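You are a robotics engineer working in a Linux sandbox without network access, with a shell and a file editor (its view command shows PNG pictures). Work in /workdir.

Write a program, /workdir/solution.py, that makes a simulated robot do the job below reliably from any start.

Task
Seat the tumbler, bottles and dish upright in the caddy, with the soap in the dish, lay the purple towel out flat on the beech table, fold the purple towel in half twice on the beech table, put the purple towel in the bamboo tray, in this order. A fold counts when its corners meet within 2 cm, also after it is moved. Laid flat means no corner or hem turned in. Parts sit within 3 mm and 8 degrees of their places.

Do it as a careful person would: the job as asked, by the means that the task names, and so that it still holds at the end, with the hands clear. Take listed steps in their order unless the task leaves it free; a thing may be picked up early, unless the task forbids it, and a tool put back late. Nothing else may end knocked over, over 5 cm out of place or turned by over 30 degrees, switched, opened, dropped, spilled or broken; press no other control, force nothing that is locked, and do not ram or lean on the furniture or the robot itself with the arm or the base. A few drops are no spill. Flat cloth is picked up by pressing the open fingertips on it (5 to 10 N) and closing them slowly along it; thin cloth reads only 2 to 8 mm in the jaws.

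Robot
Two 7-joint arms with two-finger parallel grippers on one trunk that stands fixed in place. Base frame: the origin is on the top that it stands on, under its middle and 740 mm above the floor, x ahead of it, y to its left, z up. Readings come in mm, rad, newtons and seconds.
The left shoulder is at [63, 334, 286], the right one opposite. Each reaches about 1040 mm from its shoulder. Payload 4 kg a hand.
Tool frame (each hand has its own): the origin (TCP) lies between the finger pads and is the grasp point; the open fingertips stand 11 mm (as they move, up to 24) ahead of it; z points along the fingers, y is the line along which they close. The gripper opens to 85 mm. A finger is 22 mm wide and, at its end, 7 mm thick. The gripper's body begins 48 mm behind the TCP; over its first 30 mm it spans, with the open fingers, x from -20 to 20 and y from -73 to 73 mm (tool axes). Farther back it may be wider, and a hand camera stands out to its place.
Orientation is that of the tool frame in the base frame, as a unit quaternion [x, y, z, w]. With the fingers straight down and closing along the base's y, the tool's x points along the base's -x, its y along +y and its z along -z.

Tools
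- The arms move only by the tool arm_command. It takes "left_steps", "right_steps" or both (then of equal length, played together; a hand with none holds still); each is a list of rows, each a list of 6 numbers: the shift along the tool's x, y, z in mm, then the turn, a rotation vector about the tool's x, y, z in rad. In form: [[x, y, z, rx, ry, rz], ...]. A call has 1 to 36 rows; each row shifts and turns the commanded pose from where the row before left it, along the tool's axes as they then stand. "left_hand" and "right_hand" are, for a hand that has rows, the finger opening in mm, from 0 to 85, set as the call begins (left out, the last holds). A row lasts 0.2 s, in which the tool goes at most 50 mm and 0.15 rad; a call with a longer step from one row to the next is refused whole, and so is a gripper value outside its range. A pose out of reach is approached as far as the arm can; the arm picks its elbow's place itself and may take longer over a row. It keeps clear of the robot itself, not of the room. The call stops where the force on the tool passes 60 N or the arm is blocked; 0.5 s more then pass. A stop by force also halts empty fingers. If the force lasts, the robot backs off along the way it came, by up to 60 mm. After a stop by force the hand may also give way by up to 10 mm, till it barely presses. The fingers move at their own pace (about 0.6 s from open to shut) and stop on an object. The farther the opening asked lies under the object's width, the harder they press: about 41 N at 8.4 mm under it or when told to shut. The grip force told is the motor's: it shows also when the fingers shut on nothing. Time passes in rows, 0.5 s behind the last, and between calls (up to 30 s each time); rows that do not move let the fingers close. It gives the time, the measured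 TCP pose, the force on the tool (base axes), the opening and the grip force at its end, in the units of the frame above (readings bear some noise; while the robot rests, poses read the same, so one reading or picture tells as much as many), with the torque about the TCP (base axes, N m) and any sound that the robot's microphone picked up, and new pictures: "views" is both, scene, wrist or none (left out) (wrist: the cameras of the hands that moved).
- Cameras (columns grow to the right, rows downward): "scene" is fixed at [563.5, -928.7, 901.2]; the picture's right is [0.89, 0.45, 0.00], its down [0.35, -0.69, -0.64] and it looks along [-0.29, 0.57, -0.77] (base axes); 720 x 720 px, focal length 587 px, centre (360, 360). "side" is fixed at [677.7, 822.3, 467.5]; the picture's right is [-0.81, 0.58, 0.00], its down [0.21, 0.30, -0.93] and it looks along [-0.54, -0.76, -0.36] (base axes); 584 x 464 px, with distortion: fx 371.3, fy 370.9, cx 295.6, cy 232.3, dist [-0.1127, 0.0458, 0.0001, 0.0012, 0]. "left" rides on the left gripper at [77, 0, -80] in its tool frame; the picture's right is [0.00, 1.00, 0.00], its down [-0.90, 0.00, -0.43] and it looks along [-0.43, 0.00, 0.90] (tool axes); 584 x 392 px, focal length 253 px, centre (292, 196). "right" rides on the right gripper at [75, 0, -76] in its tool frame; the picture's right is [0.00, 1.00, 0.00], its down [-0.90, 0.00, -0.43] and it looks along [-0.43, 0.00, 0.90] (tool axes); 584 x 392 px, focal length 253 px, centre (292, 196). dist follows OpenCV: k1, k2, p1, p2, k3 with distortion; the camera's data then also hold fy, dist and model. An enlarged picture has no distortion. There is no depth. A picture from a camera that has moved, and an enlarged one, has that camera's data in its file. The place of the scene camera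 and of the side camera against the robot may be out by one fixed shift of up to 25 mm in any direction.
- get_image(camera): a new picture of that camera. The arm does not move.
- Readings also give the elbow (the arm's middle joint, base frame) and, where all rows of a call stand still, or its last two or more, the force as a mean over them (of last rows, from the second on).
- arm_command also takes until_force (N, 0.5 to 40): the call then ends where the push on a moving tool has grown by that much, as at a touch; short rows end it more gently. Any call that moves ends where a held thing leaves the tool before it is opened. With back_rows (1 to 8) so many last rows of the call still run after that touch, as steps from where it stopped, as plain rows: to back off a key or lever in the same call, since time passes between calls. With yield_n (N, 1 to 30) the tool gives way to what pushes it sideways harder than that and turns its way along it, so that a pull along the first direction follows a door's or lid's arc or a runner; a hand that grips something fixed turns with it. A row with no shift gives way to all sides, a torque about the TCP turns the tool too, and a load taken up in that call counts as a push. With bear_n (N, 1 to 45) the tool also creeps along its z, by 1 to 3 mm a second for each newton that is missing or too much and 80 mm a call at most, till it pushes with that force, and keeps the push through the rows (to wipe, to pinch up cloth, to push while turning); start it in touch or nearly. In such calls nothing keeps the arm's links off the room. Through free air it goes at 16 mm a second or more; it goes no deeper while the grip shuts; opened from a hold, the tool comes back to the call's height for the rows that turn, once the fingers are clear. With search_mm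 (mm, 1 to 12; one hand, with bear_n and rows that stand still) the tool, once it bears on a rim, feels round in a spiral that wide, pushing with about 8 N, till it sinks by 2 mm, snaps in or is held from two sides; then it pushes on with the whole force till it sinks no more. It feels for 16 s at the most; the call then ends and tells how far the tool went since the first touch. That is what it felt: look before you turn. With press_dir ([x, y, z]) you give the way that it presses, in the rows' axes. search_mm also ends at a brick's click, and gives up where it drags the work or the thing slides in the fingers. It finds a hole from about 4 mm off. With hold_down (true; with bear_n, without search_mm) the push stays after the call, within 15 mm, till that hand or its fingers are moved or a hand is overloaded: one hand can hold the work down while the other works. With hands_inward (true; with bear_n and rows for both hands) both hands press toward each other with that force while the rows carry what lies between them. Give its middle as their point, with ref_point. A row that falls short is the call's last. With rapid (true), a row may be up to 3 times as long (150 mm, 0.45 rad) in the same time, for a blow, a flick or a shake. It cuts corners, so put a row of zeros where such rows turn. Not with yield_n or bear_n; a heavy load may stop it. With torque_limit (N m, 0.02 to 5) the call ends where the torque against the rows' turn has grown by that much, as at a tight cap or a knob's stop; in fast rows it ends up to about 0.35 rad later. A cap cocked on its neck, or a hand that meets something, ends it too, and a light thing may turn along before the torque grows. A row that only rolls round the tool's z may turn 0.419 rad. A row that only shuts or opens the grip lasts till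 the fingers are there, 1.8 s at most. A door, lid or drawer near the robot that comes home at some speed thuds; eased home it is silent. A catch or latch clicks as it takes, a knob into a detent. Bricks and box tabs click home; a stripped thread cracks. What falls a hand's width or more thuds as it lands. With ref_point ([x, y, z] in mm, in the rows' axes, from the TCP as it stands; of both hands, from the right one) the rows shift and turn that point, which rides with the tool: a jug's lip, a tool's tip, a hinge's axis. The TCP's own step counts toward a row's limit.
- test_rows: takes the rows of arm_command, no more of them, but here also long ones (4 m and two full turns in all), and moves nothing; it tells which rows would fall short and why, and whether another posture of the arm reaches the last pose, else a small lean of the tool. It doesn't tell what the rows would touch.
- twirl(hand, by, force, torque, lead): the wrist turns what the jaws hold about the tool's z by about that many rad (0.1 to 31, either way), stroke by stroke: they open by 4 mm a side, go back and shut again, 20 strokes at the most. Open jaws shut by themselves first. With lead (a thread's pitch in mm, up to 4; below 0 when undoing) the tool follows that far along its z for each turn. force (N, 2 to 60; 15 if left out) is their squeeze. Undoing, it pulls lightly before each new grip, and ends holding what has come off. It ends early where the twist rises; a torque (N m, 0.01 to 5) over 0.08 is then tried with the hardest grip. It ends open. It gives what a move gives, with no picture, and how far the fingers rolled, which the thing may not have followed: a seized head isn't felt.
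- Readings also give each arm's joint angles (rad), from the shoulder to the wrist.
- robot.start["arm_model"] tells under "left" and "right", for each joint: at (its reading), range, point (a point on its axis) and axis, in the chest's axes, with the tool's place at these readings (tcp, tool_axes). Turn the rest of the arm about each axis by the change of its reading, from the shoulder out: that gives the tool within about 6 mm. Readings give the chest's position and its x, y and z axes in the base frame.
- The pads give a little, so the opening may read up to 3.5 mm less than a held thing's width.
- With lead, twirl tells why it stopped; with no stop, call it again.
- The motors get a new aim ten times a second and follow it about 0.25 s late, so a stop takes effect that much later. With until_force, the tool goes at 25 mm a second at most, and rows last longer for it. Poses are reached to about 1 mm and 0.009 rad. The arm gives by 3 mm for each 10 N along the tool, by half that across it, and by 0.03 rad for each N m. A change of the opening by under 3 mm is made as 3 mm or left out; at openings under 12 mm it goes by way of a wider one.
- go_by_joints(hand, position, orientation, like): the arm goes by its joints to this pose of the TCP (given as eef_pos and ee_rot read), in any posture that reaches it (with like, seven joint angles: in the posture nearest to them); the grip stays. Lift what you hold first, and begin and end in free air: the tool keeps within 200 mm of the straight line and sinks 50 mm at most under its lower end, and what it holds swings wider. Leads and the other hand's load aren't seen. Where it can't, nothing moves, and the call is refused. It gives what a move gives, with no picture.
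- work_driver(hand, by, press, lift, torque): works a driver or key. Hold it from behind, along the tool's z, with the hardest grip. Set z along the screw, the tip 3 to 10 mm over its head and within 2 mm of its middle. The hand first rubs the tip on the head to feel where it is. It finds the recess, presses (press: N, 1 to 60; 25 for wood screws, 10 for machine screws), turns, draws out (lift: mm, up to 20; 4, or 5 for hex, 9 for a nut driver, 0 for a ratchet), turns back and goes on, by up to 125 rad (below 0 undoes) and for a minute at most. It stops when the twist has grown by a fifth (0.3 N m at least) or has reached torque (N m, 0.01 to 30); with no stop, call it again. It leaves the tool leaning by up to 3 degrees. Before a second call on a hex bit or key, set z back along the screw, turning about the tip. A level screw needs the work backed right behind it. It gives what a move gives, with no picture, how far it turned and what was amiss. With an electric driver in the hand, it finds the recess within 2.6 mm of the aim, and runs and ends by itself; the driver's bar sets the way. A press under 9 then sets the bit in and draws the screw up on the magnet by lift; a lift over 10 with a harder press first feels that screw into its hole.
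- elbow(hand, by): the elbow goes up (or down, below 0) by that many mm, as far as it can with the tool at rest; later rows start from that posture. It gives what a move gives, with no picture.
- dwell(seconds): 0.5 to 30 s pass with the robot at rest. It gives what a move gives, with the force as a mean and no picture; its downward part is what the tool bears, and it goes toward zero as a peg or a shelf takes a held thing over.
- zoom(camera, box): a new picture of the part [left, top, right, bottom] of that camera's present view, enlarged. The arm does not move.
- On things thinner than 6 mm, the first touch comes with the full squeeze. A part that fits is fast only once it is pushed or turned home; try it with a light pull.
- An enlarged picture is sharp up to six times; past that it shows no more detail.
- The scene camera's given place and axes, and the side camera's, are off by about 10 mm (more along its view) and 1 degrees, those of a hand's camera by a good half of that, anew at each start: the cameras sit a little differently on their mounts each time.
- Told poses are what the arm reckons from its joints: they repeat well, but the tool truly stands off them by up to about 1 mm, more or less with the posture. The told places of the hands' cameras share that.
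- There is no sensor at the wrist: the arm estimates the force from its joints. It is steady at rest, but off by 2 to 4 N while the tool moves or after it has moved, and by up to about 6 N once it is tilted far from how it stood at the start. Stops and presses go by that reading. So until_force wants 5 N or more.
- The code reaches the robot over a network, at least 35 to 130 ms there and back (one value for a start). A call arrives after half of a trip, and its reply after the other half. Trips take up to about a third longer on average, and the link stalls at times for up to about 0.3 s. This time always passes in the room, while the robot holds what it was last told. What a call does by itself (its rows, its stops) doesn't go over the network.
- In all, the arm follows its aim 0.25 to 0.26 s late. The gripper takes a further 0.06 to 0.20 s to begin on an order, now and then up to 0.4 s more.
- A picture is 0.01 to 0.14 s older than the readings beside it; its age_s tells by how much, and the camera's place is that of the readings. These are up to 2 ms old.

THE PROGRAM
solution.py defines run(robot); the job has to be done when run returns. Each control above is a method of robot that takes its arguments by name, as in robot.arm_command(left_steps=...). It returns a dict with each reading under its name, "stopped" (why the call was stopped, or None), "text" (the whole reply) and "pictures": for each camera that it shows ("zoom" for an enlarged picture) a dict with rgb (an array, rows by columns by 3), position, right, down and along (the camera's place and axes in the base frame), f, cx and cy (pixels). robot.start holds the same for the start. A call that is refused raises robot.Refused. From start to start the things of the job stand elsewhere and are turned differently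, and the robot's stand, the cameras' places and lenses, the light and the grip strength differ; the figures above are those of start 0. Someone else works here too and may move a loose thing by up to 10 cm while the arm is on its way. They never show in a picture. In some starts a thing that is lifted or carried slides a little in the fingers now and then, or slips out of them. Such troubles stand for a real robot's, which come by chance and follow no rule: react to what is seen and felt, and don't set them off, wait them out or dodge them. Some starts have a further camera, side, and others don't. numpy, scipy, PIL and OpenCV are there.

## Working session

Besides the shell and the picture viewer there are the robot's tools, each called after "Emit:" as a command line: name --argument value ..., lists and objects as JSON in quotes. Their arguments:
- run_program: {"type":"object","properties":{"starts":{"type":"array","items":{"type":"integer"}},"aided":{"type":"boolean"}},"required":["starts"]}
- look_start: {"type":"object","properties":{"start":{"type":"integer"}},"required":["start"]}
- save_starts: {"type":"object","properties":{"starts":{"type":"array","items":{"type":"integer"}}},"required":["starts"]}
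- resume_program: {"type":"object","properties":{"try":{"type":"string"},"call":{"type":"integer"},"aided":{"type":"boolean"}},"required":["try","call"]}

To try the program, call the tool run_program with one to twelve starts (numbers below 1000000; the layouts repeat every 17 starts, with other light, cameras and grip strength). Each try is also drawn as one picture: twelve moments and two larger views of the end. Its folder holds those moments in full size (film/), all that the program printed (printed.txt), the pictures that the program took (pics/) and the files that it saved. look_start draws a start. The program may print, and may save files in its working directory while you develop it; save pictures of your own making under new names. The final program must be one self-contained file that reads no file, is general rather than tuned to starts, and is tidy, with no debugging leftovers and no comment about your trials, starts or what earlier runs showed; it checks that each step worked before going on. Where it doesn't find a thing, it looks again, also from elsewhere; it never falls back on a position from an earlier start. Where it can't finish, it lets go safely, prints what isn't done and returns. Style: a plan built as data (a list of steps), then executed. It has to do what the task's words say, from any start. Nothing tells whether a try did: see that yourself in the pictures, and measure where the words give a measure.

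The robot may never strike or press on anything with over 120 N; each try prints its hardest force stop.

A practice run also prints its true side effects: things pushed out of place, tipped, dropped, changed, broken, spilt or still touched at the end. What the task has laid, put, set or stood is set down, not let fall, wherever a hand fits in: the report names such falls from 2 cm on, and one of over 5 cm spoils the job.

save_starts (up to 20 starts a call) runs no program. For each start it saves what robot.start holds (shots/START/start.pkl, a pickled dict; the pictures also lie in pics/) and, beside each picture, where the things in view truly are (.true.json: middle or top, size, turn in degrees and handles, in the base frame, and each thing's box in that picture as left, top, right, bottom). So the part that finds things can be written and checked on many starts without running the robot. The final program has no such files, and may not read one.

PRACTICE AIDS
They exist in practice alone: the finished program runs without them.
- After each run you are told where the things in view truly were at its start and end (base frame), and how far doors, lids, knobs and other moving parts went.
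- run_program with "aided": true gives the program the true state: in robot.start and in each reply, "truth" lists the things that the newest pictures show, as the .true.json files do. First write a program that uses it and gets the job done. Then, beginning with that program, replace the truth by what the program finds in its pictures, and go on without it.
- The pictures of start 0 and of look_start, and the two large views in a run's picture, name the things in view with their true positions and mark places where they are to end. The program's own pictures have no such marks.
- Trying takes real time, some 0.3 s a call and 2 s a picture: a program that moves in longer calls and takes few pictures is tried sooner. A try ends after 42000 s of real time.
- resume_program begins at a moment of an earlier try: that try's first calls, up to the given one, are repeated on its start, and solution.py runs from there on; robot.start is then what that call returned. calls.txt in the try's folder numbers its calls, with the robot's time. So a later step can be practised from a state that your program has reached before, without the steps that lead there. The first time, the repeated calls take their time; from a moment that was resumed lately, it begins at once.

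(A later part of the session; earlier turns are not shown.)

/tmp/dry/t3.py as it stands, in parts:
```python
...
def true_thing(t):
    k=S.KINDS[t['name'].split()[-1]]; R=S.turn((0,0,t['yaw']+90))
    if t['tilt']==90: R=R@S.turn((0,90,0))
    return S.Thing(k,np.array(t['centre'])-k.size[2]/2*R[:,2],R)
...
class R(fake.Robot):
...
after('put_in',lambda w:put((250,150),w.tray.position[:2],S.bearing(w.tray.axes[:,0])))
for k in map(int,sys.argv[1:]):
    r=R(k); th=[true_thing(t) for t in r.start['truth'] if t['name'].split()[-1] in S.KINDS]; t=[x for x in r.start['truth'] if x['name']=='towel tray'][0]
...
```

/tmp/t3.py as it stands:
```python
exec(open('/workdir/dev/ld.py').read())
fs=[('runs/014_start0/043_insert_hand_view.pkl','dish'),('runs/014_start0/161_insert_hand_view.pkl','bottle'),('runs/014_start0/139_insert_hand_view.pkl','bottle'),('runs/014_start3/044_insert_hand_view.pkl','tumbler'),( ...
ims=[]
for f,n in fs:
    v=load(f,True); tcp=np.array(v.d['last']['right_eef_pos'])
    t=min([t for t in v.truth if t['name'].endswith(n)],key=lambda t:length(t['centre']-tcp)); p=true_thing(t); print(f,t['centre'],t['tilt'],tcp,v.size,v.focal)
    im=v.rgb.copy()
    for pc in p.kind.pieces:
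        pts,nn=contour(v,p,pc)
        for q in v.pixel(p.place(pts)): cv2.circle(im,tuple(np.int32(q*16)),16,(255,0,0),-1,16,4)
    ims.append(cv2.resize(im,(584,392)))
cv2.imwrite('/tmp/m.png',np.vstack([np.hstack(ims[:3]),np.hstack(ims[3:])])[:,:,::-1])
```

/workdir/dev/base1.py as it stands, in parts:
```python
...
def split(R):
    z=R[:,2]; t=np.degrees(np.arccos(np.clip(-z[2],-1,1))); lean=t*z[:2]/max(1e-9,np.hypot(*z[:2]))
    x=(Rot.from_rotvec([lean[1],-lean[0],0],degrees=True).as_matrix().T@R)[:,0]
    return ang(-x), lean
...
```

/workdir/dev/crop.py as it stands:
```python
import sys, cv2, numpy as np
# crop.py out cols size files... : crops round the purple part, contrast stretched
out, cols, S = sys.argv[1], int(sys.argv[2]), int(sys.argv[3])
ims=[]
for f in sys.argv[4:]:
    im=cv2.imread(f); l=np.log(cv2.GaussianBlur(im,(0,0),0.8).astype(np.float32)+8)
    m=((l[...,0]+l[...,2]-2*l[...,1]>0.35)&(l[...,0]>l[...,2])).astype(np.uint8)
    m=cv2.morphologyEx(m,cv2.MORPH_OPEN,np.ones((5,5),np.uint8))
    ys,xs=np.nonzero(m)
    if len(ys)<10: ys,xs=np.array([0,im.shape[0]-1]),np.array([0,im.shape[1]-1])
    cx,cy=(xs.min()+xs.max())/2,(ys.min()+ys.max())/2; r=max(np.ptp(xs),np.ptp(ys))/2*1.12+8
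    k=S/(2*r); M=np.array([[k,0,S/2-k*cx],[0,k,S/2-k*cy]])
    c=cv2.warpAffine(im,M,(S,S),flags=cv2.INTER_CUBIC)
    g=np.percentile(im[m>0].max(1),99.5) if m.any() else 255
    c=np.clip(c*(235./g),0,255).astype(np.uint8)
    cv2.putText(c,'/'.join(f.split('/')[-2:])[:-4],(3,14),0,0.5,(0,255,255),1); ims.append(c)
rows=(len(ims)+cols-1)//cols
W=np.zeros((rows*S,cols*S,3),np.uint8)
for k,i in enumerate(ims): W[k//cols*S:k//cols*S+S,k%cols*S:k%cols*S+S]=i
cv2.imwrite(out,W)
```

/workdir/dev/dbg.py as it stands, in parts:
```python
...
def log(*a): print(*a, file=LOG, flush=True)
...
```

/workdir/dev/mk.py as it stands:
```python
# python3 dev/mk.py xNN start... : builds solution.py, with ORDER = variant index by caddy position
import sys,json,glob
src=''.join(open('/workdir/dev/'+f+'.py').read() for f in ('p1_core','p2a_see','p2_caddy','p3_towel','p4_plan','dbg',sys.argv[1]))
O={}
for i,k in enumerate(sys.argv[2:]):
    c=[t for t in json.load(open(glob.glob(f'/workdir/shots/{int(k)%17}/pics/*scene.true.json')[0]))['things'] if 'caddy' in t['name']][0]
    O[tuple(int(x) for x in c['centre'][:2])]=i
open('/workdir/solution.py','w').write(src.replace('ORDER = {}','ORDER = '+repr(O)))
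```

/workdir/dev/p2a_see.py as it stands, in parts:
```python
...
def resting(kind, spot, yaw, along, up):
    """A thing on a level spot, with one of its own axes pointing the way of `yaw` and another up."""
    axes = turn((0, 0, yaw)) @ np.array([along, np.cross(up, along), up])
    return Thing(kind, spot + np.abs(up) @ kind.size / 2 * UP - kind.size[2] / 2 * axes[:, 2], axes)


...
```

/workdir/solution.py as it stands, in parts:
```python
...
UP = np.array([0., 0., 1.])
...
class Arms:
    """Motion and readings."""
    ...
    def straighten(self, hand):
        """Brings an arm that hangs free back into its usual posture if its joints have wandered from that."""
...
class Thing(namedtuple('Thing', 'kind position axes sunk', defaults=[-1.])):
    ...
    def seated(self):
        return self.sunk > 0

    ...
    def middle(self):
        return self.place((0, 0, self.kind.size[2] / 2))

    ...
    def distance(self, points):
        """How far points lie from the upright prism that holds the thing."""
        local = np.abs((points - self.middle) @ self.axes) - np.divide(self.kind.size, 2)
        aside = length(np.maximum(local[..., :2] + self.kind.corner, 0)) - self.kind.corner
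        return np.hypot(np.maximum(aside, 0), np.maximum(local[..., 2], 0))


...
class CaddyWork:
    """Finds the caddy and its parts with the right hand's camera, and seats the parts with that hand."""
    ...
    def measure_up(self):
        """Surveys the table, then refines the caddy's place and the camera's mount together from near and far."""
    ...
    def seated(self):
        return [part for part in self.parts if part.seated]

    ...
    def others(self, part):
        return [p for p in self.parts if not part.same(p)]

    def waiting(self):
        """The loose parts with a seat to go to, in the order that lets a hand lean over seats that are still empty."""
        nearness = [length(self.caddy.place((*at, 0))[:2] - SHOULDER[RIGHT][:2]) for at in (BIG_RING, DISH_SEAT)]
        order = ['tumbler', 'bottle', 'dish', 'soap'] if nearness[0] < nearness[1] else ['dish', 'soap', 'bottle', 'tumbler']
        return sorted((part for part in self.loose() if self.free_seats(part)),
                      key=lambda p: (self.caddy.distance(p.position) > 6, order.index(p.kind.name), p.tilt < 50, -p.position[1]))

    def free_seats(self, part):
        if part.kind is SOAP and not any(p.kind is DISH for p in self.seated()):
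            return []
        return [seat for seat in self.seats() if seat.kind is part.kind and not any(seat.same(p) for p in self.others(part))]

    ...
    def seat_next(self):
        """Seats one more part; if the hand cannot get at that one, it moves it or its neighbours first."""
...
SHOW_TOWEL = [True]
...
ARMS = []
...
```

```bash
cd /workdir; python3 dev/mk.py x25; cd /tmp/dry; cat > t6.py <<'E'
exec(open('t3.py').read().split('for k in map')[0])
import time,io,contextlib
from solution import X,Y,UP
rng=np.random.default_rng(int(sys.argv[1])); S.NOTE=lambda *a:None
CASES=[('tumbler',UP,X),('soap',X,Y),('soap',Y,X),('tumbler',X,-UP),('bottle',UP,X)]
for k in range(int(sys.argv[2])):
    name,along,up=CASES[k%5]; lay=int(rng.integers(17)); r=R(lay); S.SHOW_TOWEL[0]=False
    th=[true_thing(t) for t in r.start['truth'] if t['name'].split()[-1] in S.KINDS]
    a=S.Arms(r); S.ARMS[:]=[a]; c=S.CaddyWork(a); S.find_parts=lambda *v:list(c.parts) or th[1:]; S.find_rims=lambda *k:(th[0],.9); S.right_way_round=lambda p,v:p
    with contextlib.redirect_stdout(io.StringIO()): a.straighten('right'); c.measure_up()
    while c.waiting()[0].kind.name!=name:
        p=c.waiting()[0]; seat=c.free_seats(p)[0]; c.parts=c.others(p)+[seat]
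    p=c.waiting()[0]; rest=c.others(p)
    for _ in range(500):
        q=S.resting(p.kind,np.r_[p.middle[:2]+rng.normal(0,45,2),3],rng.uniform(0,360),along,up)
        if min(o.distance(q.points).min() for o in rest+[c.caddy])>0 and q.middle[0]<560: break
    c.parts=rest+[q]; c.touched=True; n=len(c.seated()); t0=time.time(); moves=[]
    nm=c.next_move
    def next_move():
        t,f=nm(); moves.append(f"{t.part.kind.name[:4]}{t.part.stance}>{'seat' if t.seat.seated else t.seat.stance}"); return t,f
    c.next_move=next_move; buf=io.StringIO()
    try:
        with contextlib.redirect_stdout(buf):
            while not any(p.kind is q.kind for p in c.seated()[n:]) : c.seat_next()
        res='ok'
    except S.Trouble as t: res='FAIL '+str(t)
    print(lay,name,q.stance,q.middle.round(),'gap %.0f'%min(o.distance(q.points).min() for o in rest+[c.caddy]),moves,res,f'{time.time()-t0:.0f}s',buf.getvalue()[:150].replace('\n','|'),flush=True)
E
(timeout 550 python3 t6.py 1 30 > a.txt 2>&1 & timeout 550 python3 t6.py 2 30 > b.txt 2>&1; wait); cat a.txt b.txt | cut -c1-220
```

```text
8 tumbler 1 [ 283. -637.   30.] gap 14 ['bott0>seat', 'tumb1>0', 'tumb0>seat'] ok 6s 
8 soap 1 [ 545. -444.   22.] gap 111 ['soap1>0', 'soap0>seat'] ok 1s 
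7 soap 1 [ 364. -482.   32.] gap 12 [] FAIL the hand finds no way to move the soap 3s 
13 tumbler 2 [ 224. -639.   47.] gap 87 ['tumb2>1', 'tumb1>seat'] ok 2s 
0 bottle 1 [ 397. -559.   18.] gap 50 ['bott1>0', 'bott0>seat', 'bott0>seat', 'bott0>seat'] ok 3s 
12 tumbler 1 [  74. -640.   30.] gap 103 ['tumb1>seat'] ok 1s 
15 soap 1 [ 465. -562.   22.] gap 78 ['soap1>0', 'soap0>seat'] ok 1s 
4 soap 1 [  37. -711.   32.] gap 252 ['soap1>0', 'soap0>seat'] ok 1s 
13 tumbler 2 [ 267. -627.   47.] gap 79 ['tumb2>1', 'tumb1>seat'] ok 2s 
15 bottle 1 [ 160. -483.   18.] gap 66 ['bott1>0', 'bott0>seat'] ok 2s 
3 tumbler 1 [ 240. -563.   30.] gap 17 ['tumb1>0', 'tumb0>seat'] ok 1s 
10 soap 1 [ 369. -512.   22.] gap 39 ['soap1>1', 'soap1>0', 'soap0>seat'] ok 8s 
9 soap 1 [ 435. -475.   32.] gap 19 [] FAIL the hand finds no way to move the soap 6s 
13 tumbler 2 [ 270. -627.   47.] gap 79 ['tumb2>1', 'tumb1>seat'] ok 2s 
3 bottle 1 [ 285. -630.   18.] gap 9 ['bott1>0', 'bott0>seat'] ok 1s 
14 tumbler 1 [ 293. -506.   30.] gap 52 ['tumb1>seat'] FAIL no loose part was found 1s 
4 soap 1 [  37. -685.   22.] gap 222 ['soap1>0', 'soap0>seat'] ok 1s 
12 soap 1 [ 402. -452.   32.] gap 16 ['soap1>1', 'soap1>0', 'soap0>seat'] ok 6s 
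15 tumbler 2 [ 238. -586.   47.] gap 0 ['tumb2>1', 'tumb1>seat'] ok 2s 
2 bottle 1 [ 309. -524.   18.] gap 6 ['bott0>seat'] ok 3s 
1 tumbler 1 [ 260. -590.   30.] gap 118 ['tumb1>0', 'tumb0>seat'] FAIL no loose part was found 1s 
11 soap 1 [ 338. -445.   22.] gap 6 ['bott0>seat', 'bott1>1', 'tumb0>seat'] FAIL the hand finds no way to move the soap 12s 
7 soap 1 [ 386. -489.   32.] gap 20 ['soap1>0', 'soap0>seat'] ok 1s 
2 tumbler 2 [ 259. -464.   47.] gap 24 ['bott0>seat', 'bott0>seat', 'bott0>seat', 'tumb2>1', 'tumb1>seat'] ok 64s 
10 bottle 1 [ 262. -736.   18.] gap 175 ['bott1>seat', 'bott0>seat', 'bott0>seat'] ok 2s 
4 tumbler 1 [ 222. -632.   30.] gap 71 ['tumb1>seat'] ok 1s 
2 soap 1 [ 441. -470.   22.] gap 19 ['soap1>0', 'soap0>seat'] ok 2s 
7 soap 1 [ 441. -492.   32.] gap 23 ['soap1>1', 'soap1>0', 'soap0>seat'] ok 4s 
12 tumbler 2 [ 275. -560.   47.] gap 19 ['tumb2>1', 'tumb1>seat'] ok 2s 
16 bottle 1 [ 317. -503.   18.] gap 27 ['bott1>1', 'bott1>seat', 'bott0>seat', 'bott0>seat'] ok 11s 
14 tumbler 1 [ 283. -527.   30.] gap 78 ['tumb1>seat'] FAIL no loose part was found 1s 
4 soap 1 [ 168. -643.   22.] gap 121 ['soap1>0', 'soap0>seat'] ok 1s 
14 soap 1 [ 557. -612.   32.] gap 141 ['soap1>1', 'soap1>0', 'soap0>seat'] ok 6s 
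0 tumbler 2 [ 192. -578.   47.] gap 111 ['tumb2>1', 'tumb1>seat'] FAIL no loose part was found 2s 
16 bottle 1 [ 317. -534.   18.] gap 19 ['bott0>seat', 'tumb0>seat', 'bott1>1', 'bott1>seat'] ok 9s 
7 tumbler 1 [ 193. -490.   30.] gap 12 ['bott0>seat', 'tumb1>0', 'tumb0>seat'] ok 6s 
16 soap 1 [ 394. -458.   22.] gap 29 ['soap1>0', 'soap0>seat'] ok 7s 
5 soap 1 [ 413. -545.   32.] gap 108 ['soap1>0', 'soap0>seat'] ok 1s 
8 tumbler 2 [ 327. -686.   47.] gap 63 ['tumb2>1', 'tumb1>seat'] ok 2s 
15 bottle 1 [ 127. -444.   18.] gap 54 ['bott0>seat'] ok 3s 
0 tumbler 1 [ 122. -512.   30.] gap 26 ['tumb1>0', 'tumb0>seat'] FAIL no loose part was found 2s 
3 soap 1 [ 465. -589.   22.] gap 93 ['soap1>0', 'soap0>seat'] ok 1s 
7 soap 1 [ 373. -544.   32.] gap 74 ['soap1>1', 'soap1>0', 'soap0>seat'] ok 3s 
6 tumbler 2 [ 175. -587.   47.] gap 66 ['tumb2>1', 'tumb1>seat'] ok 7s 
14 bottle 1 [ 163. -530.   18.] gap 25 ['bott0>seat', 'bott1>1', 'bott1>seat', 'bott0>seat'] ok 15s 
14 tumbler 1 [ 361. -505.   30.] gap 63 ['tumb1>seat'] FAIL no loose part was found 1s 
13 soap 1 [ 382. -515.   22.] gap 44 ['soap1>1', 'soap1>0', 'soap0>seat'] ok 10s 
12 soap 1 [ 335. -526.   32.] gap 88 ['soap1>0', 'soap0>seat'] ok 1s 
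16 tumbler 2 [ 276. -589.   47.] gap 128 ['tumb2>1', 'tumb1>seat'] FAIL no loose part was found 2s 
9 bottle 1 [ 335. -621.   18.] gap 41 ['bott1>1', 'bott1>seat'] ok 8s 
8 tumbler 1 [ 205. -643.   30.] gap 36 ['tumb1>1', 'tumb1>seat'] ok 2s 
0 soap 1 [ 319. -419.   22.] gap 12 ['bott0>seat', 'soap1>0', 'soap0>seat'] ok 9s 
12 soap 1 [ 353. -496.   32.] gap 63 ['soap1>1', 'soap1>0', 'soap0>seat'] ok 8s 
6 tumbler 2 [ 164. -611.   47.] gap 90 ['tumb2>1', 'tumb1>seat'] ok 15s 
13 bottle 1 [ 380. -650.   18.] gap 76 ['bott1>seat'] ok 1s 
5 tumbler 1 [ 230. -572.   30.] gap 13 ['tumb1>1', 'tumb1>seat'] ok 9s 
16 soap 1 [ 429. -514.   22.] gap 19 ['soap1>1', 'soap1>0', 'soap0>seat'] ok 10s 
9 soap 1 [ 397. -523.   32.] gap 64 ['soap1>0', 'soap0>seat'] ok 1s 
8 tumbler 2 [ 279. -616.   47.] gap 9 ['tumb2>1', 'tumb1>seat'] ok 1s 
7 bottle 1 [ 431. -657.   18.] gap 100 ['bott1>seat'] ok 1s 
```

```bash
cat /tmp/f1.py; cat /tmp/f2.py | head -40; cd /workdir/runs; ls | cut -c1-3 | uniq -c | tr '\n' ' '; grep -hE "^(FOLD1|FOLD2|TRAY)" 027_start43/log.txt | cut -c1-200
```

```text
# fold 1 in the frame of the far (rear) edge: hands and top corners
import sys,re,numpy as np
np.set_printoptions(precision=0,suppress=True,linewidth=220)
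get=lambda l: np.array(eval(re.search(r'\(\[\[.*\]\]',l).group(0)[1:]),float)
def hands(l):
    g=re.search(r'L(\[.*?\])w([\d.]+)F\d+ R(\[.*?\])w([\d.]+)',l)
    return (np.array(eval(g.group(3)),float),np.array(eval(g.group(1)),float),g.group(4),g.group(2)) if g else None
f=lambda v:'(%3.0f,%3.0f)'%tuple(v[:2])
for run in sys.argv[1:]:
  L=open(run+'/log.txt').read().split('\n')
  for i in [k for k,l in enumerate(L) if l.startswith('FOLD1')]:
    r=[k for k,l in enumerate(L[:i]) if l.startswith('RECT')][-1]; c0=get(L[r]); m=c0.mean(0)
    o=np.argsort(np.arctan2(c0[:,1]-m[1],c0[:,0]-m[0])); c0=c0[o]
    S=[l for l in L[r:i] if '[[' in l and hands(l) and re.search(r'pinch|_take |fold_over |brush_open |brus',l.split(' t')[0]+' ')]
    P=[l for l in S if 'pinch' in l]; R,Lf,_,_=hands(P[0]); _,_,wr,wl=hands(P[-1])
    s=f"{run[2:]:10} z{c0[1,2]:2.0f},{c0[2,2]:2.0f} W{c0[2,1]-c0[1,1]:.0f}/{c0[3,1]-c0[0,1]:.0f} grip {f(R-c0[1])}{f(Lf-c0[2])} w{wr},{wl}".ljust(72)
    pl=[l for l in S if re.search(r'fold_over t',l)][-1]; R,Lf,_,_=hands(pl); c=get(pl)[o]
    s+=f" place {f(R-c[0])}{f(Lf-c[3])} cor {f(c[1]-c[0])}{f(c[2]-c[3])}"
    B=[l for l in S if 'brush_open t' in l]; c=get(B[1])[o]; s+=f" open {f(c[1]-c[0])}{f(c[2]-c[3])}"
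    c=get(L[i])[o]; s+=f" end {f(c[1]-c[0])}{f(c[2]-c[3])}"
    print(s)
# offsets of the four corners through fold 1 and 2 (L1 = bottom right, L2 = top right, L3 = top left, L4 = bottom left)
import sys,re,numpy as np
np.set_printoptions(precision=0,suppress=True,linewidth=200)
get=lambda l: np.array(eval(re.search(r'\(\[\[.*\]\]',l).group(0)[1:]),float)
for run in sys.argv[1:]:
    L=open(run+'/log.txt').read().split('\n'); I=[k for k,l in enumerate(L) if l.startswith('FOLD1')]
    if not I: continue
    i=I[-1]; r=[k for k,l in enumerate(L[:i]) if l.startswith('RECT')][-1]; c=get(L[r]); m=c.mean(0)
    o=np.argsort(np.arctan2(c[:,1]-m[1],c[:,0]-m[0]))
    print('==',run)
    for l in L[r:]:
        if '[[' in l and re.search(r'pinch|_take |fold_over |brush_open |open_rise|^FOLD|^RECT|^TRAY',l) and 'PIC' not in l and 'put_in' not in l:
            c=get(l)[o]; g=re.search(r'L(\[.*?\])w([\d.]+)F\d+ R(\[.*?\])w([\d.]+)',l)
            print(l.split()[0][:18].ljust(18),(g.group(1)+g.group(3)).replace(' ','').ljust(28) if g else ' '*28,'L1',c[0,:2],'2-1',c[1,:2]-c[0,:2],'3-4',c[2,:2]-c[3,:2],'4-1',c[3,:2]-c[0,:2],'z',c[:,2])
        elif '# far' in l: print(l)
        if l[:5]=='FOLD2': break
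      1 002       1 003      12 004       6 005       6 006       6 007       6 008       6 009       6 010       6 011       6 012       2 013       6 014       6 015       1 016       1 017       6 018       6 019       6 020       6 021       6 022       6 023       1 024       1 025       1 026       6 027 FOLD1 True ([[284, -217, 9], [288, -206, 3], [290, 90, 3], [284, 75, 7]], 0.52) [12, 16, 307] [np.float64(2.5), np.float64(19.4)]
FOLD2 True ([[293, -192, 8], [295, -183, 3], [295, -174, 26], [291, -193, 19]], 0.27) [9, 19, 18] [np.float64(18.7)]
TRAY False ([[252, 231, 15], [253, 233, 9], [252, 248, 29], [251, 229, 25]], 0.24) [2, 19, 17] [np.float64(20.7)]
FOLD2 False ([[252, 231, 15], [253, 233, 9], [252, 248, 29], [251, 229, 25]], 0.24) [2, 19, 17] [np.float64(20.7)]
FOLD1 False ([[252, 231, 15], [253, 233, 9], [252, 248, 29], [251, 229, 25]], 0.24) [2, 19, 17] [np.float64(20.7)]
```

```bash
cd /workdir/runs; cat > /tmp/f3.py <<'E'
# one line per fold cycle: fold-1 offsets, fold-2 offsets, tray offsets
import sys,re,numpy as np
get=lambda l: np.array(eval(re.search(r'\(\[\[.*\]\]',l).group(0)[1:]),float)
f=lambda v:'(%3.0f,%3.0f)'%tuple(v[:2])
for run in sys.argv[1:]:
    L=open(run+'/log.txt').read().split('\n'); s=None; stage=0
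    for k,l in enumerate(L+['RECT']):
        if l.startswith('RECT'):
            if stage: print(s)
            stage=0
            if '[[' in l: c=get(l); m=c.mean(0); o=np.argsort(np.arctan2(c[:,1]-m[1],c[:,0]-m[0]))
        elif l.startswith('FOLD1') and stage==0 and '[[' in l:
            c=get(l)[o]; stage=1; s=f"{run:12} F1 r{f(c[1]-c[0])} l{f(c[2]-c[3])}"
        elif l.startswith('FOLD2') and stage==1 and '[[' in l:
            c=get(l)[o]; stage=2; D=np.linalg.norm(c[:,None,:2]-c[:,:2],axis=2).max(); s+=f" | F2 21{f(c[1]-c[0])} 34{f(c[2]-c[3])} 41{f(c[3]-c[0])} {D:3.0f}"
        elif l.startswith('TRAY') and stage==2 and '[[' in l:
            c=get(l)[o]; stage=3; D=np.linalg.norm(c[:,None,:2]-c[:,:2],axis=2).max(); s+=f" | T 21{f(c[1]-c[0])} 34{f(c[2]-c[3])} 41{f(c[3]-c[0])} {D:3.0f}"
E
python3 /tmp/f3.py 019_* 020_* 021_* 022_* 023_* 027_*; ls -la --time-style=full-iso 004_*/calls.txt | awk '{print $7,$9}'
```

```text
019_start12  F1 r(  5, -2) l(  8, -3) | F2 21(  5, -1) 34( 17,-11) 41(-12,-29)  40 | T 21(  8, -5) 34(  3, 24) 41( -2,-29)  29
019_start13  F1 r(  7,  1) l(  9,  1) | F2 21(  8,  1) 34(  3,-15) 41( -7,-14)  32 | T 21(  7, -2) 34( -7,-14) 41(  2,-12)  27
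019_start15  F1 r(  1, -5) l(  9, -6) | F2 21(  2, -4) 34( 12,-13) 41( -4,-26)  40
019_start4   F1 r( 22, 40) l(-28, 36)
020_start0   F1 r(  2, -3) l(  5, -4) | F2 21(  2, -3) 34(  8,-19) 41( -3, 11)  21 | T 21(  5, -1) 34( -3,-19) 41(  8, 17)  19
020_start1   F1 r(  6, 10) l( -9, 11) | F2 21(  6, 12) 34( -6,-36) 41(  3, 41)  41 | T 21(  6,  5) 34( -6,-35) 41(  6, 43)  43
020_start11  F1 r(  3, -2) l(  5,  0) | F2 21(  4, -2) 34(  5,-20) 41( -3, 11)  21 | T 21(  4, -2) 34(  1,-19) 41(  1, 17)  19
020_start3   F1 r(  3, -2) l(  6,  0) | F2 21(  3, -1) 34(  7,-22) 41( -6, 15)  23 | T 21(  3, -2) 34(  3,-15) 41( -4, 11)  15
020_start8   F1 r(  5, 13) l( -6, 11) | F2 21(  4, 14) 34( -3,-32) 41( -6, 40)  40 | T 21(  5,  7) 34( -4,-28) 41(  1, 34)  34
021_start0   F1 r(  6, -7) l( -2,-16) | F2 21(  7, -8) 34(  1,-15) 41( 11,  6)  15 | T 21(  6, -8) 34(  1,-19) 41( 11, 10)  19
021_start11  F1 r( 14,-10) l( -4,-18) | F2 21( 14,-13) 34(  5,-17) 41(  8,  6)  20 | T 21( 14,-12) 34( 10,-17) 41(  3,-10)  30
021_start3   F1 r( 23, -7) l( -4,-15) | F2 21( 21, -5) 34(  2,-15) 41(  7, 13)  23 | T 21( 22, -5) 34(  5,-15) 41(  5, 16)  27
021_start8   F1 r( 16, -8) l(  8,-19) | F2 21( 13,-17) 34(  5, -8) 41(  6,  0)  21 | T 21( 15,  6) 34( 19,-13) 41( -4, 27)  28
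022_start17  F1 r( -5, -6) l( -9,-12) | F2 21( -4, -8) 34(  0,-17) 41(  0,  2)  17 | T 21(  0, -4) 34( -3,-15) 41(  2, 10)  15
022_start19  F1 r(  5,-10) l(-20,-21) | F2 21(  5, -8) 34(-15,-17) 41( 15,  8)  23 | T 21(  2, -2) 34(-10,-19) 41( 11, 15)  21
022_start20  F1 r(  5, -5) l( -6, -9) | F2 21(  6, -7) 34( -2,-17) 41( -5,  7)  18 | T 21(  6, -4) 34(  0,-18) 41( -7, 15)  23
022_start22  F1 r(-10, 10) l( -2, -6) | F2 21( -9,  8) 34( -1,-26) 41(-12, 28)  30
023_start23  F1 r( 18,-13) l(-11,-19)
023_start24  F1 r( -1,-12) l( -3,-17) | F2 21( -2, -7) 34(  0,-19) 41( -1, 12)  19 | T 21(  0, -2) 34(  5,-22) 41( -4, 19)  23
023_start24  F1 r(  3, -6) l(  3,-11) | F2 21(  4, -7) 34( -4,-16) 41(  1,  6)  16 | T 21(  7, -2) 34( -2,-13) 41(  1, 11)  14
023_start25  F1 r(  1, -9) l( -7,-12)
023_start26  F1 r( -4, -6) l( -6, -8) | F2 21( -5, -3) 34( -8,-21) 41(  0, 16)  22 | T 21( -5,  1) 34( -6,-16) 41( -1, 15)  17
023_start26  F1 r(  7,-13) l( -2,-22)
023_start27  F1 r( -3,-10) l( -3,-19)
023_start28  F1 r(  2,-10) l( -3,-17) | F2 21(  3,-10) 34(  0,-14) 41( -1,  3)  14 | T 21(  3, -2) 34(  3,-17) 41( -1, 13)  17
027_start18  F1 r( -8,-15) l(-10,-20)
027_start41  F1 r( 10,-10) l( 16,-12) | F2 21(  6,-11) 34(  4,-22) 41( -1, 12)  24
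027_start42  F1 r( -5,-10) l( -7,-17)
027_start43  F1 r( -4,-11) l( -6,-15) | F2 21( -2, -9) 34( -4,-19) 41(  0,  9)  19 | T 21( -1, -2) 34( -1,-19) 41( -1, 15)  19
00:00:00.000000000 004_start0/calls.txt
00:00:00.000000000 004_start1/calls.txt
00:00:00.000000000 004_start10/calls.txt
00:00:00.000000000 004_start11/calls.txt
00:00:00.000000000 004_start2/calls.txt
00:00:00.000000000 004_start3/calls.txt
00:00:00.000000000 004_start4/calls.txt
00:00:00.000000000 004_start5/calls.txt
00:00:00.000000000 004_start6/calls.txt
00:00:00.000000000 004_start7/calls.txt
00:00:00.000000000 004_start8/calls.txt
00:00:00.000000000 004_start9/calls.txt
```

```bash
cd /workdir/runs; python3 /tmp/f2.py 027_start43 023_start28 020_start3 | awk '/^==/{p=0;print} /^FOLD1/{p=1} p' | cut -c1-150
```

```text
== 027_start43
FOLD1                                           L1 [ 288. -206.] 2-1 [ -4. -11.] 3-4 [ -6. -15.] 4-1 [  2. 296.] z [3. 9. 7. 3.]
381_take_pinch     [299,64,32][505,58,30]       L1 [ 288. -206.] 2-1 [ -4. -11.] 3-4 [ -6. -15.] 4-1 [  2. 296.] z [3. 9. 7. 3.]
382_take_pinch     [299,63,25][505,57,21]       L1 [ 288. -206.] 2-1 [ -4. -11.] 3-4 [ -6. -15.] 4-1 [  2. 296.] z [3. 9. 7. 3.]
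383_take_pinch     [301,62,31][507,56,28]       L1 [ 295. -183.] 2-1 [-2. -9.] 3-4 [-1.  2.] 4-1 [ -3. 246.] z [ 3. 10. 44.  8.]
384_fold_over_take [295,-30,119][498,-24,116]   L1 [ 295. -183.] 2-1 [-2. -9.] 3-4 [-1. -1.] 4-1 [ -9. 154.] z [  3.  10. 133.  96.]
   # far [ 537.4 -184.9] [ 295.  -196.8] shifts [ 3.6 -1.9  0. ] [ 5.2 -6.   0. ]
387_fold_across_fo [303,-123,58][502,-113,57]   L1 [ 295. -183.] 2-1 [-2. -9.] 3-4 [-1. -1.] 4-1 [ 0. 62.] z [ 3. 10. 71. 35.]
388_fold_over_brus [303,-122,57][502,-113,57]   L1 [ 295. -183.] 2-1 [-2. -9.] 3-4 [  1. -28.] 4-1 [-4. 69.] z [ 3. 10. 50. 28.]
389_fold_over_brus [303,-89,93][503,-81,97]     L1 [ 295. -183.] 2-1 [-2. -9.] 3-4 [  4. -37.] 4-1 [-4. 69.] z [ 3. 10. 55. 28.]
391_fold_over_brus [303,-89,93][502,-81,97]     L1 [ 295. -183.] 2-1 [-2. -9.] 3-4 [  4. -36.] 4-1 [-4. 69.] z [ 3. 10. 55. 28.]
392_fold_over_brus [303,-207,54][501,-197,58]   L1 [ 295. -183.] 2-1 [-2. -9.] 3-4 [ -4. -19.] 4-1 [0. 9.] z [ 3.  8. 19. 26.]
394_brush_open_ris [303,-146,260][500,-257,260] L1 [ 295. -183.] 2-1 [-2. -9.] 3-4 [ -4. -19.] 4-1 [0. 9.] z [ 3.  8. 19. 26.]
FOLD2                                           L1 [ 295. -183.] 2-1 [-2. -9.] 3-4 [ -4. -19.] 4-1 [0. 9.] z [ 3.  8. 19. 26.]
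== 023_start28
FOLD1                                           L1 [ 293. -198.] 2-1 [  2. -10.] 3-4 [ -3. -17.] 4-1 [ -8. 296.] z [ 3. 10. 11.  3.]
104_take_pinch     [296,73,31][500,76,32]       L1 [ 293. -198.] 2-1 [  2. -10.] 3-4 [ -3. -17.] 4-1 [ -8. 296.] z [ 3. 10. 11.  3.]
105_take_pinch     [296,72,26][500,75,23]       L1 [ 293. -198.] 2-1 [  2. -10.] 3-4 [ -3. -17.] 4-1 [ -8. 296.] z [ 3. 10. 11.  3.]
106_take_pinch     [297,73,30][503,75,29]       L1 [ 295. -176.] 2-1 [  3. -10.] 3-4 [-1.  1.] 4-1 [ -8. 249.] z [ 3. 10. 40.  5.]
107_fold_over_take [298,-22,118][494,-6,114]    L1 [ 295. -177.] 2-1 [ 3. -9.] 3-4 [ 0. -1.] 4-1 [ -8. 156.] z [  3.  10. 130.  94.]
   # far [ 540.6 -171.8] [ 298.  -193.9] shifts [ 2.9 -9.5  0. ] [  0.8 -12.5   0. ]
110_fold_across_fo [304,-119,57][503,-102,57]   L1 [ 295. -177.] 2-1 [ 3. -9.] 3-4 [-1. -2.] 4-1 [-1. 59.] z [ 3. 10. 68. 32.]
111_fold_over_brus [304,-119,57][503,-102,57]   L1 [ 295. -177.] 2-1 [ 3. -9.] 3-4 [  5. -34.] 4-1 [-4. 68.] z [ 3. 10. 53. 27.]
112_fold_over_brus [303,-86,93][502,-68,96]     L1 [ 295. -176.] 2-1 [  3. -10.] 3-4 [  3. -54.] 4-1 [-4. 43.] z [ 3.  8. 17. 44.]
114_fold_over_brus [303,-86,93][502,-69,97]     L1 [ 295. -176.] 2-1 [  3. -10.] 3-4 [  0. -14.] 4-1 [-1.  3.] z [ 3.  8. 17. 24.]
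115_fold_over_brus [308,-204,52][508,-187,56]   L1 [ 295. -176.] 2-1 [  3. -10.] 3-4 [  0. -14.] 4-1 [-1.  3.] z [ 3.  8. 17. 24.]
117_brush_open_ris [308,-144,260][507,-246,259] L1 [ 295. -176.] 2-1 [  3. -10.] 3-4 [  0. -14.] 4-1 [-1.  3.] z [ 3.  8. 17. 24.]
FOLD2                                           L1 [ 295. -176.] 2-1 [  3. -10.] 3-4 [  0. -14.] 4-1 [-1.  3.] z [ 3.  8. 17. 24.]
== 020_start3
FOLD1                                           L1 [ 540. -194.] 2-1 [ 3. -2.] 3-4 [6. 0.] 4-1 [ -5. 295.] z [ 3.  9. 10.  3.]
095_take_pinch     [325,72,30][528,75,29]       L1 [ 540. -194.] 2-1 [ 3. -2.] 3-4 [6. 0.] 4-1 [ -5. 295.] z [ 3.  9. 10.  3.]
096_take_pinch     [326,70,23][528,74,20]       L1 [ 540. -194.] 2-1 [ 3. -2.] 3-4 [6. 0.] 4-1 [ -5. 295.] z [ 3.  9. 10.  3.]
097_take_pinch     [328,68,29][530,74,29]       L1 [ 553. -158.] 2-1 [ 3. -1.] 3-4 [0. 0.] 4-1 [-17. 234.] z [ 3.  9. 12.  4.]
098_fold_across_ta [325,-9,112][526,-9,109]     L1 [ 553. -156.] 2-1 [ 3. -1.] 3-4 [ 0. -2.] 4-1 [-22. 152.] z [ 3.  9. 94. 83.]
   # far [ 313.7 -178.2] [ 559.7 -160.8] shifts [ 8.7 -6.6  0. ] [8.2 6.  0. ]
103_fold_across_br [337,-96,57][536,-82,57]     L1 [ 553. -156.] 2-1 [ 3. -1.] 3-4 [  9. -16.] 4-1 [-11.  67.] z [ 3.  9. 36. 53.]
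104_fold_across_br [336,-56,98][536,-42,93]     L1 [ 553. -156.] 2-1 [ 3. -1.] 3-4 [  7. -22.] 4-1 [-6. 15.] z [ 3.  8. 22. 26.]
106_fold_across_br [336,-56,97][536,-42,92]     L1 [ 553. -156.] 2-1 [ 3. -1.] 3-4 [  7. -22.] 4-1 [-6. 15.] z [ 3.  8. 22. 26.]
107_fold_across_br [337,-181,56][537,-166,53]   L1 [ 553. -156.] 2-1 [ 3. -1.] 3-4 [  7. -22.] 4-1 [-6. 15.] z [ 3.  8. 22. 26.]
109_brush_open_ris [336,-122,260][536,-227,260] L1 [ 553. -156.] 2-1 [ 3. -1.] 3-4 [  7. -22.] 4-1 [-6. 15.] z [ 3.  8. 22. 26.]
FOLD2                                           L1 [ 553. -156.] 2-1 [ 3. -1.] 3-4 [  7. -22.] 4-1 [-6. 15.] z [ 3.  8. 22. 26.]
```

```bash
cd /workdir/runs; for r in 027_start41 027_start43 023_start28 023_start24 023_start26; do echo $r; awk '/^FOLD1/{p=1} /^FOLD2/{p=0} p' $r/log.txt | grep PIC | cut -c1-40 | head -14 | tr '\n' ' '; echo; done; ls 027_start43/*/ | head -20
```

```text
027_start41
270_fold_across_fold_over PIC left 271_fold_across_fold_over PIC right 275_LOOK_side PIC side 278_LOOK_side PIC side 281_outline_survey PIC right 283_corners_meet_look_at_corner PIC righ 290_take_tip_sight PIC right 293_take_tip_sight PIC right 296_take_tip_sight PIC right 298_take_tip_sight PIC right 305_take_tip_sight PIC left 309_take_tip_sight PIC left 312_take_tip_sight PIC left 314_take_tip_sight PIC left 
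027_start43
385_fold_across_fold_over PIC left 386_fold_across_fold_over PIC right 390_LOOK_side PIC side 393_LOOK_side PIC side 396_outline_survey PIC right 398_corners_meet_look_at_corner PIC righ 
023_start28
108_fold_across_fold_over PIC left 109_fold_across_fold_over PIC right 113_LOOK_side PIC side 116_LOOK_side PIC side 119_outline_survey PIC right 121_is_quartered_corners_meet PIC right 
023_start24
108_fold_across_fold_over PIC left 109_fold_across_fold_over PIC right 113_LOOK_side PIC side 116_LOOK_side PIC side 119_outline_survey PIC right 121_is_quartered_corners_meet PIC right 260_fold_across_fold_over PIC left 261_fold_across_fold_over PIC right 265_LOOK_side PIC side 268_LOOK_side PIC side 271_outline_survey PIC right 273_is_quartered_corners_meet PIC right 
023_start26
107_fold_across_fold_over PIC left 108_fold_across_fold_over PIC right 112_LOOK_side PIC side 115_LOOK_side PIC side 118_outline_survey PIC right 120_is_quartered_corners_meet PIC right 
027_start43/film/:
00_0s.png
01_34s.png
02_80s.png
03_107s.png
04_155s.png
05_197s.png
06_270s.png
07_328s.png
08_454s.png
09_564s.png
10_740s.png
11_795s.png

027_start43/pics/:
000_left.json
000_left.png
000_right.json
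000_right.png
000_scene.json
```

```bash
cd /workdir/runs; python3 ../dev/crop.py /tmp/a.png 4 440 027_start41/{275,278,281,283}*.png 027_start43/{390,393,396,398}*.png 023_start28/{113,116,119,121}*.png
```

```text
(no output)
```

View /tmp/a.png

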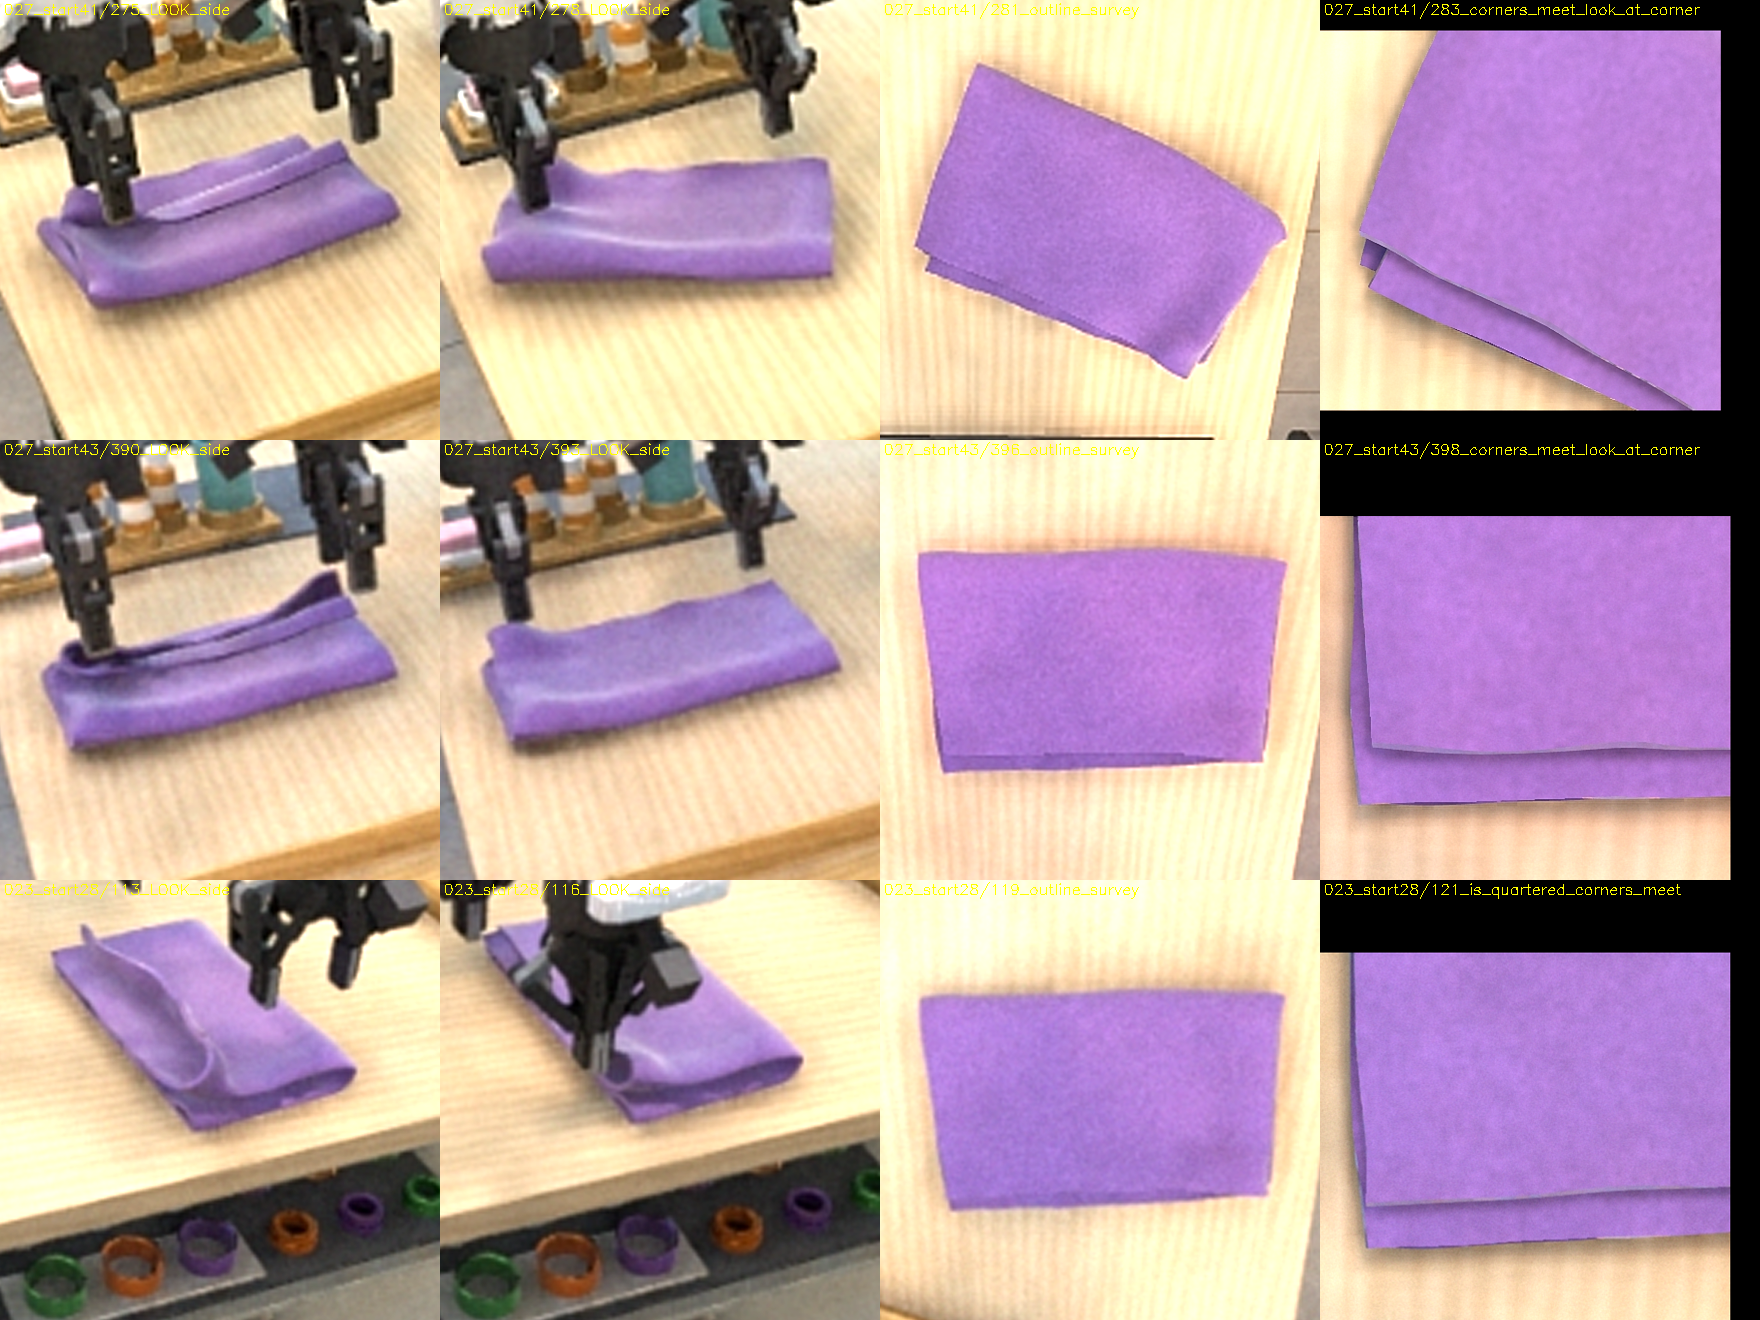

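```bash
cd /workdir/runs; python3 /tmp/f1.py 022_* 023_* 027_* | cut -c1-200 | grep -v "z *[0-9]*,.*place *(-*[0-9][0-9][0-9]"; grep -n "^FIRST_FOLD\|^SECOND_FOLD" ../dev/old/p3_x2*.py; grep -h "# track\|# far" 027_start{18,41,42,43}/log.txt
```

```text
2_start17  z 3, 9 W294/295 grip (-22, 19)(-22,-14) w13.0,6.5             place ( 64,  6)( 48,-20) cor ( 66,-11)( 49,-12) open ( 70,-12)( 13,-17) end ( -5, -6)( -9,-12)
2_start19  z 9,10 W295/298 grip (-20, 15)(-19,-15) w4.8,3.2              place ( 61,  3)( 54,-28) cor ( 62, -8)( 54,-27) open ( 73,-13)( 85,-20) end (  5,-10)(-20,-21)
2_start20  z 3, 6 W293/296 grip (-19, 14)(-21,-15) w7.6,5.2              place ( 58,  7)( 50,-23) cor ( 61, -7)( 51,-13) open (  5, -5)( -5, -8) end (  5, -5)( -6, -9)
2_start22  z 9, 3 W297/294 grip (-17, 14)(-18,-16) w2.7,4.7              place ( 62, 16)( 47,-15) cor ( 63, 27)( 48, -6) open ( 96, 19)( 46, -3) end (-10, 10)( -2, -6)
3_start23  z 8, 4 W296/295 grip (-17, 14)(-22,-16) w3.2,12.1             place ( 56,  2)( 56,-24) cor ( 56, -2)( 58, -9) open ( 18,-12)(-11,-19) end ( 18,-13)(-11,-19)
3_start24  z 3, 9 W292/294 grip (-20, 19)(-20,-11) w6.0,7.2              place ( 58,  6)( 54,-21) cor ( 59,-14)( 56,-12) open ( -1,-12)( -3,-17) end ( -1,-12)( -3,-17)
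3_start24  z 3, 6 W295/295 grip (-17, 19)(-20,-18) w7.2,6.0              place ( 54,  4)( 56,-26) cor ( 55, -9)( 57,-21) open (  3, -6)(  2,-11) end (  3, -6)(  3,-11)
3_start25  z 8, 8 W293/298 grip (-21, 14)(-22,-16) w6.1,6.7              place ( 58,  4)( 53,-24) cor ( 60, -5)( 56,-19) open ( 38, -4)(  3,-21) end (  1, -9)( -7,-12)
3_start26  z 3, 9 W294/295 grip (-18, 14)(-21,-18) w4.8,6.4              place ( 56, -1)( 58,-25) cor ( 57,-14)( 60,-12) open ( -4, -6)( -6, -8) end ( -4, -6)( -6, -8)
3_start26  z 6, 7 W295/297 grip (-20, 18)(-23,-14) w6.0,6.4              place ( 60,  7)( 55,-24) cor ( 62, -7)( 57,-18) open (  7,-13)( -2,-21) end (  7,-13)( -2,-22)
3_start27  z 3,10 W295/296 grip (-20, 12)(-20,-16) w6.0,6.5              place ( 54,  2)( 55,-23) cor ( 57,-13)( 57,-18) open ( 56,-12)( 32,-25) end ( -3,-10)( -3,-19)
3_start28  z 3, 8 W294/296 grip (-20, 15)(-22,-17) w6.0,8.4              place ( 57,  7)( 59,-22) cor ( 59, -5)( 61,-13) open (  2,-10)( -3,-17) end (  2,-10)( -3,-17)
7_start18  z 3, 9 W297/296 grip (-20, 19)(-20,-15) w6.0,6.8              place ( 61, -2)( 54,-26) cor ( 64,-20)( 56,-17) open ( -8,-15)(-10,-20) end ( -8,-15)(-10,-20)
7_start41  z 3, 7 W295/293 grip (-17, 16)(-19,-15) w6.1,4.0              place ( 60,  7)( 53,-18) cor ( 62, -8)( 53, -8) open ( 11,-10)( 16,-12) end ( 10,-10)( 16,-12)
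7_start42  z 5, 5 W298/295 grip (-21, 16)(-21,-16) w11.6,6.4             place ( 57,  0)( 51,-27) cor ( 60,-12)( 52,-13) open ( -5,-10)( -7,-17) end ( -5,-10)( -7,-17)
7_start43  z 3, 8 W293/298 grip (-19, 16)(-23,-17) w6.7,6.4              place ( 59,  1)( 56,-26) cor ( 62,-17)( 59,-20) open ( -4,-11)( -6,-14) end ( -4,-11)( -6,-15)
../dev/old/p3_x21.py:210:FIRST_FOLD = Fold(1, (1, 2), (0, 3), 60, 22., (16, -16), 62., (0.96, 0.85, 0.9, 0.8, 0.8, 1), 2.5)
../dev/old/p3_x21.py:211:SECOND_FOLD = Fold(2, (2, 3), (1, 0), STACK_OPENING, 28., (28, -16), 77., (0.96, 0.92, 0.9, 0.93, 0.97, 1), 0.)
../dev/old/p3_x22.py:234:FIRST_FOLD = Fold(1, (1, 2), (0, 3), 60, ((22, 16), (22, -16)), ((65, 7), (54, -21)), (0.96, 0.85, 0.9, 0.8, 0.8, 1))
../dev/old/p3_x22.py:235:SECOND_FOLD = Fold(2, (2, 3), (1, 0), STACK_OPENING, ((28, 28), (28, -16)), ((77, 34), (77, -11)), (0.96, 0.92, 0.9, 0.93, 0.97, 1))
../dev/old/p3_x23.py:235:FIRST_FOLD = Fold(1, (1, 2), (0, 3), 60, ((22, 16), (22, -16)), ((61, 3), (58, -21)), (0.96, 0.85, 0.9, 0.8, 0.8, 1))
../dev/old/p3_x23.py:236:SECOND_FOLD = Fold(2, (2, 3), (1, 0), STACK_OPENING, ((28, 28), (28, -16)), ((73.5, 34), (73.5, -9)), (0.96, 0.92, 0.9, 0.93, 0.97, 1))
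   # track [-6.8 -8.3  0. ] [34 30] 1.00
   # far [ 286.3 -206.5] [286.2  89.7] shifts [ -5.1 -22.5   0. ] [-8.3 -6.1  0. ]
   # track [-18.1 -29.3   3.8] [32 29] 0.86
   # far [ 285.6 -225.4] [264.5  65.4] shifts [ -6.6 -37.1   0. ] [-27.8 -26.2   0. ]
   # track [ 5.9 -8.   0.2] [26 18] 1.00
   # far [ 535.1 -199.1] [ 290.2 -221.1] shifts [ 3.8 -7.6  0. ] [ 1.  -8.7  0. ]
   # track [-10.4   4.   -1.2] [33 28] 1.00
   # far [ 279.8 -237.9] [285.3  55.7] shifts [-12.   -9.8   0. ] [-9.2  3.6  0. ]
   # track [-6.7 -7.1 -0.5] [34 30] 0.97
   # far [ 284.6 -205.7] [288.   90.7] shifts [ -6.5 -22.4   0. ] [-7.1 -4.6  0. ]
   # track [ 9.  -3.9  1.2] [29 17] 1.00
   # far [ 537.4 -184.9] [ 295.  -196.8] shifts [ 3.6 -1.9  0. ] [ 5.2 -6.   0. ]
```

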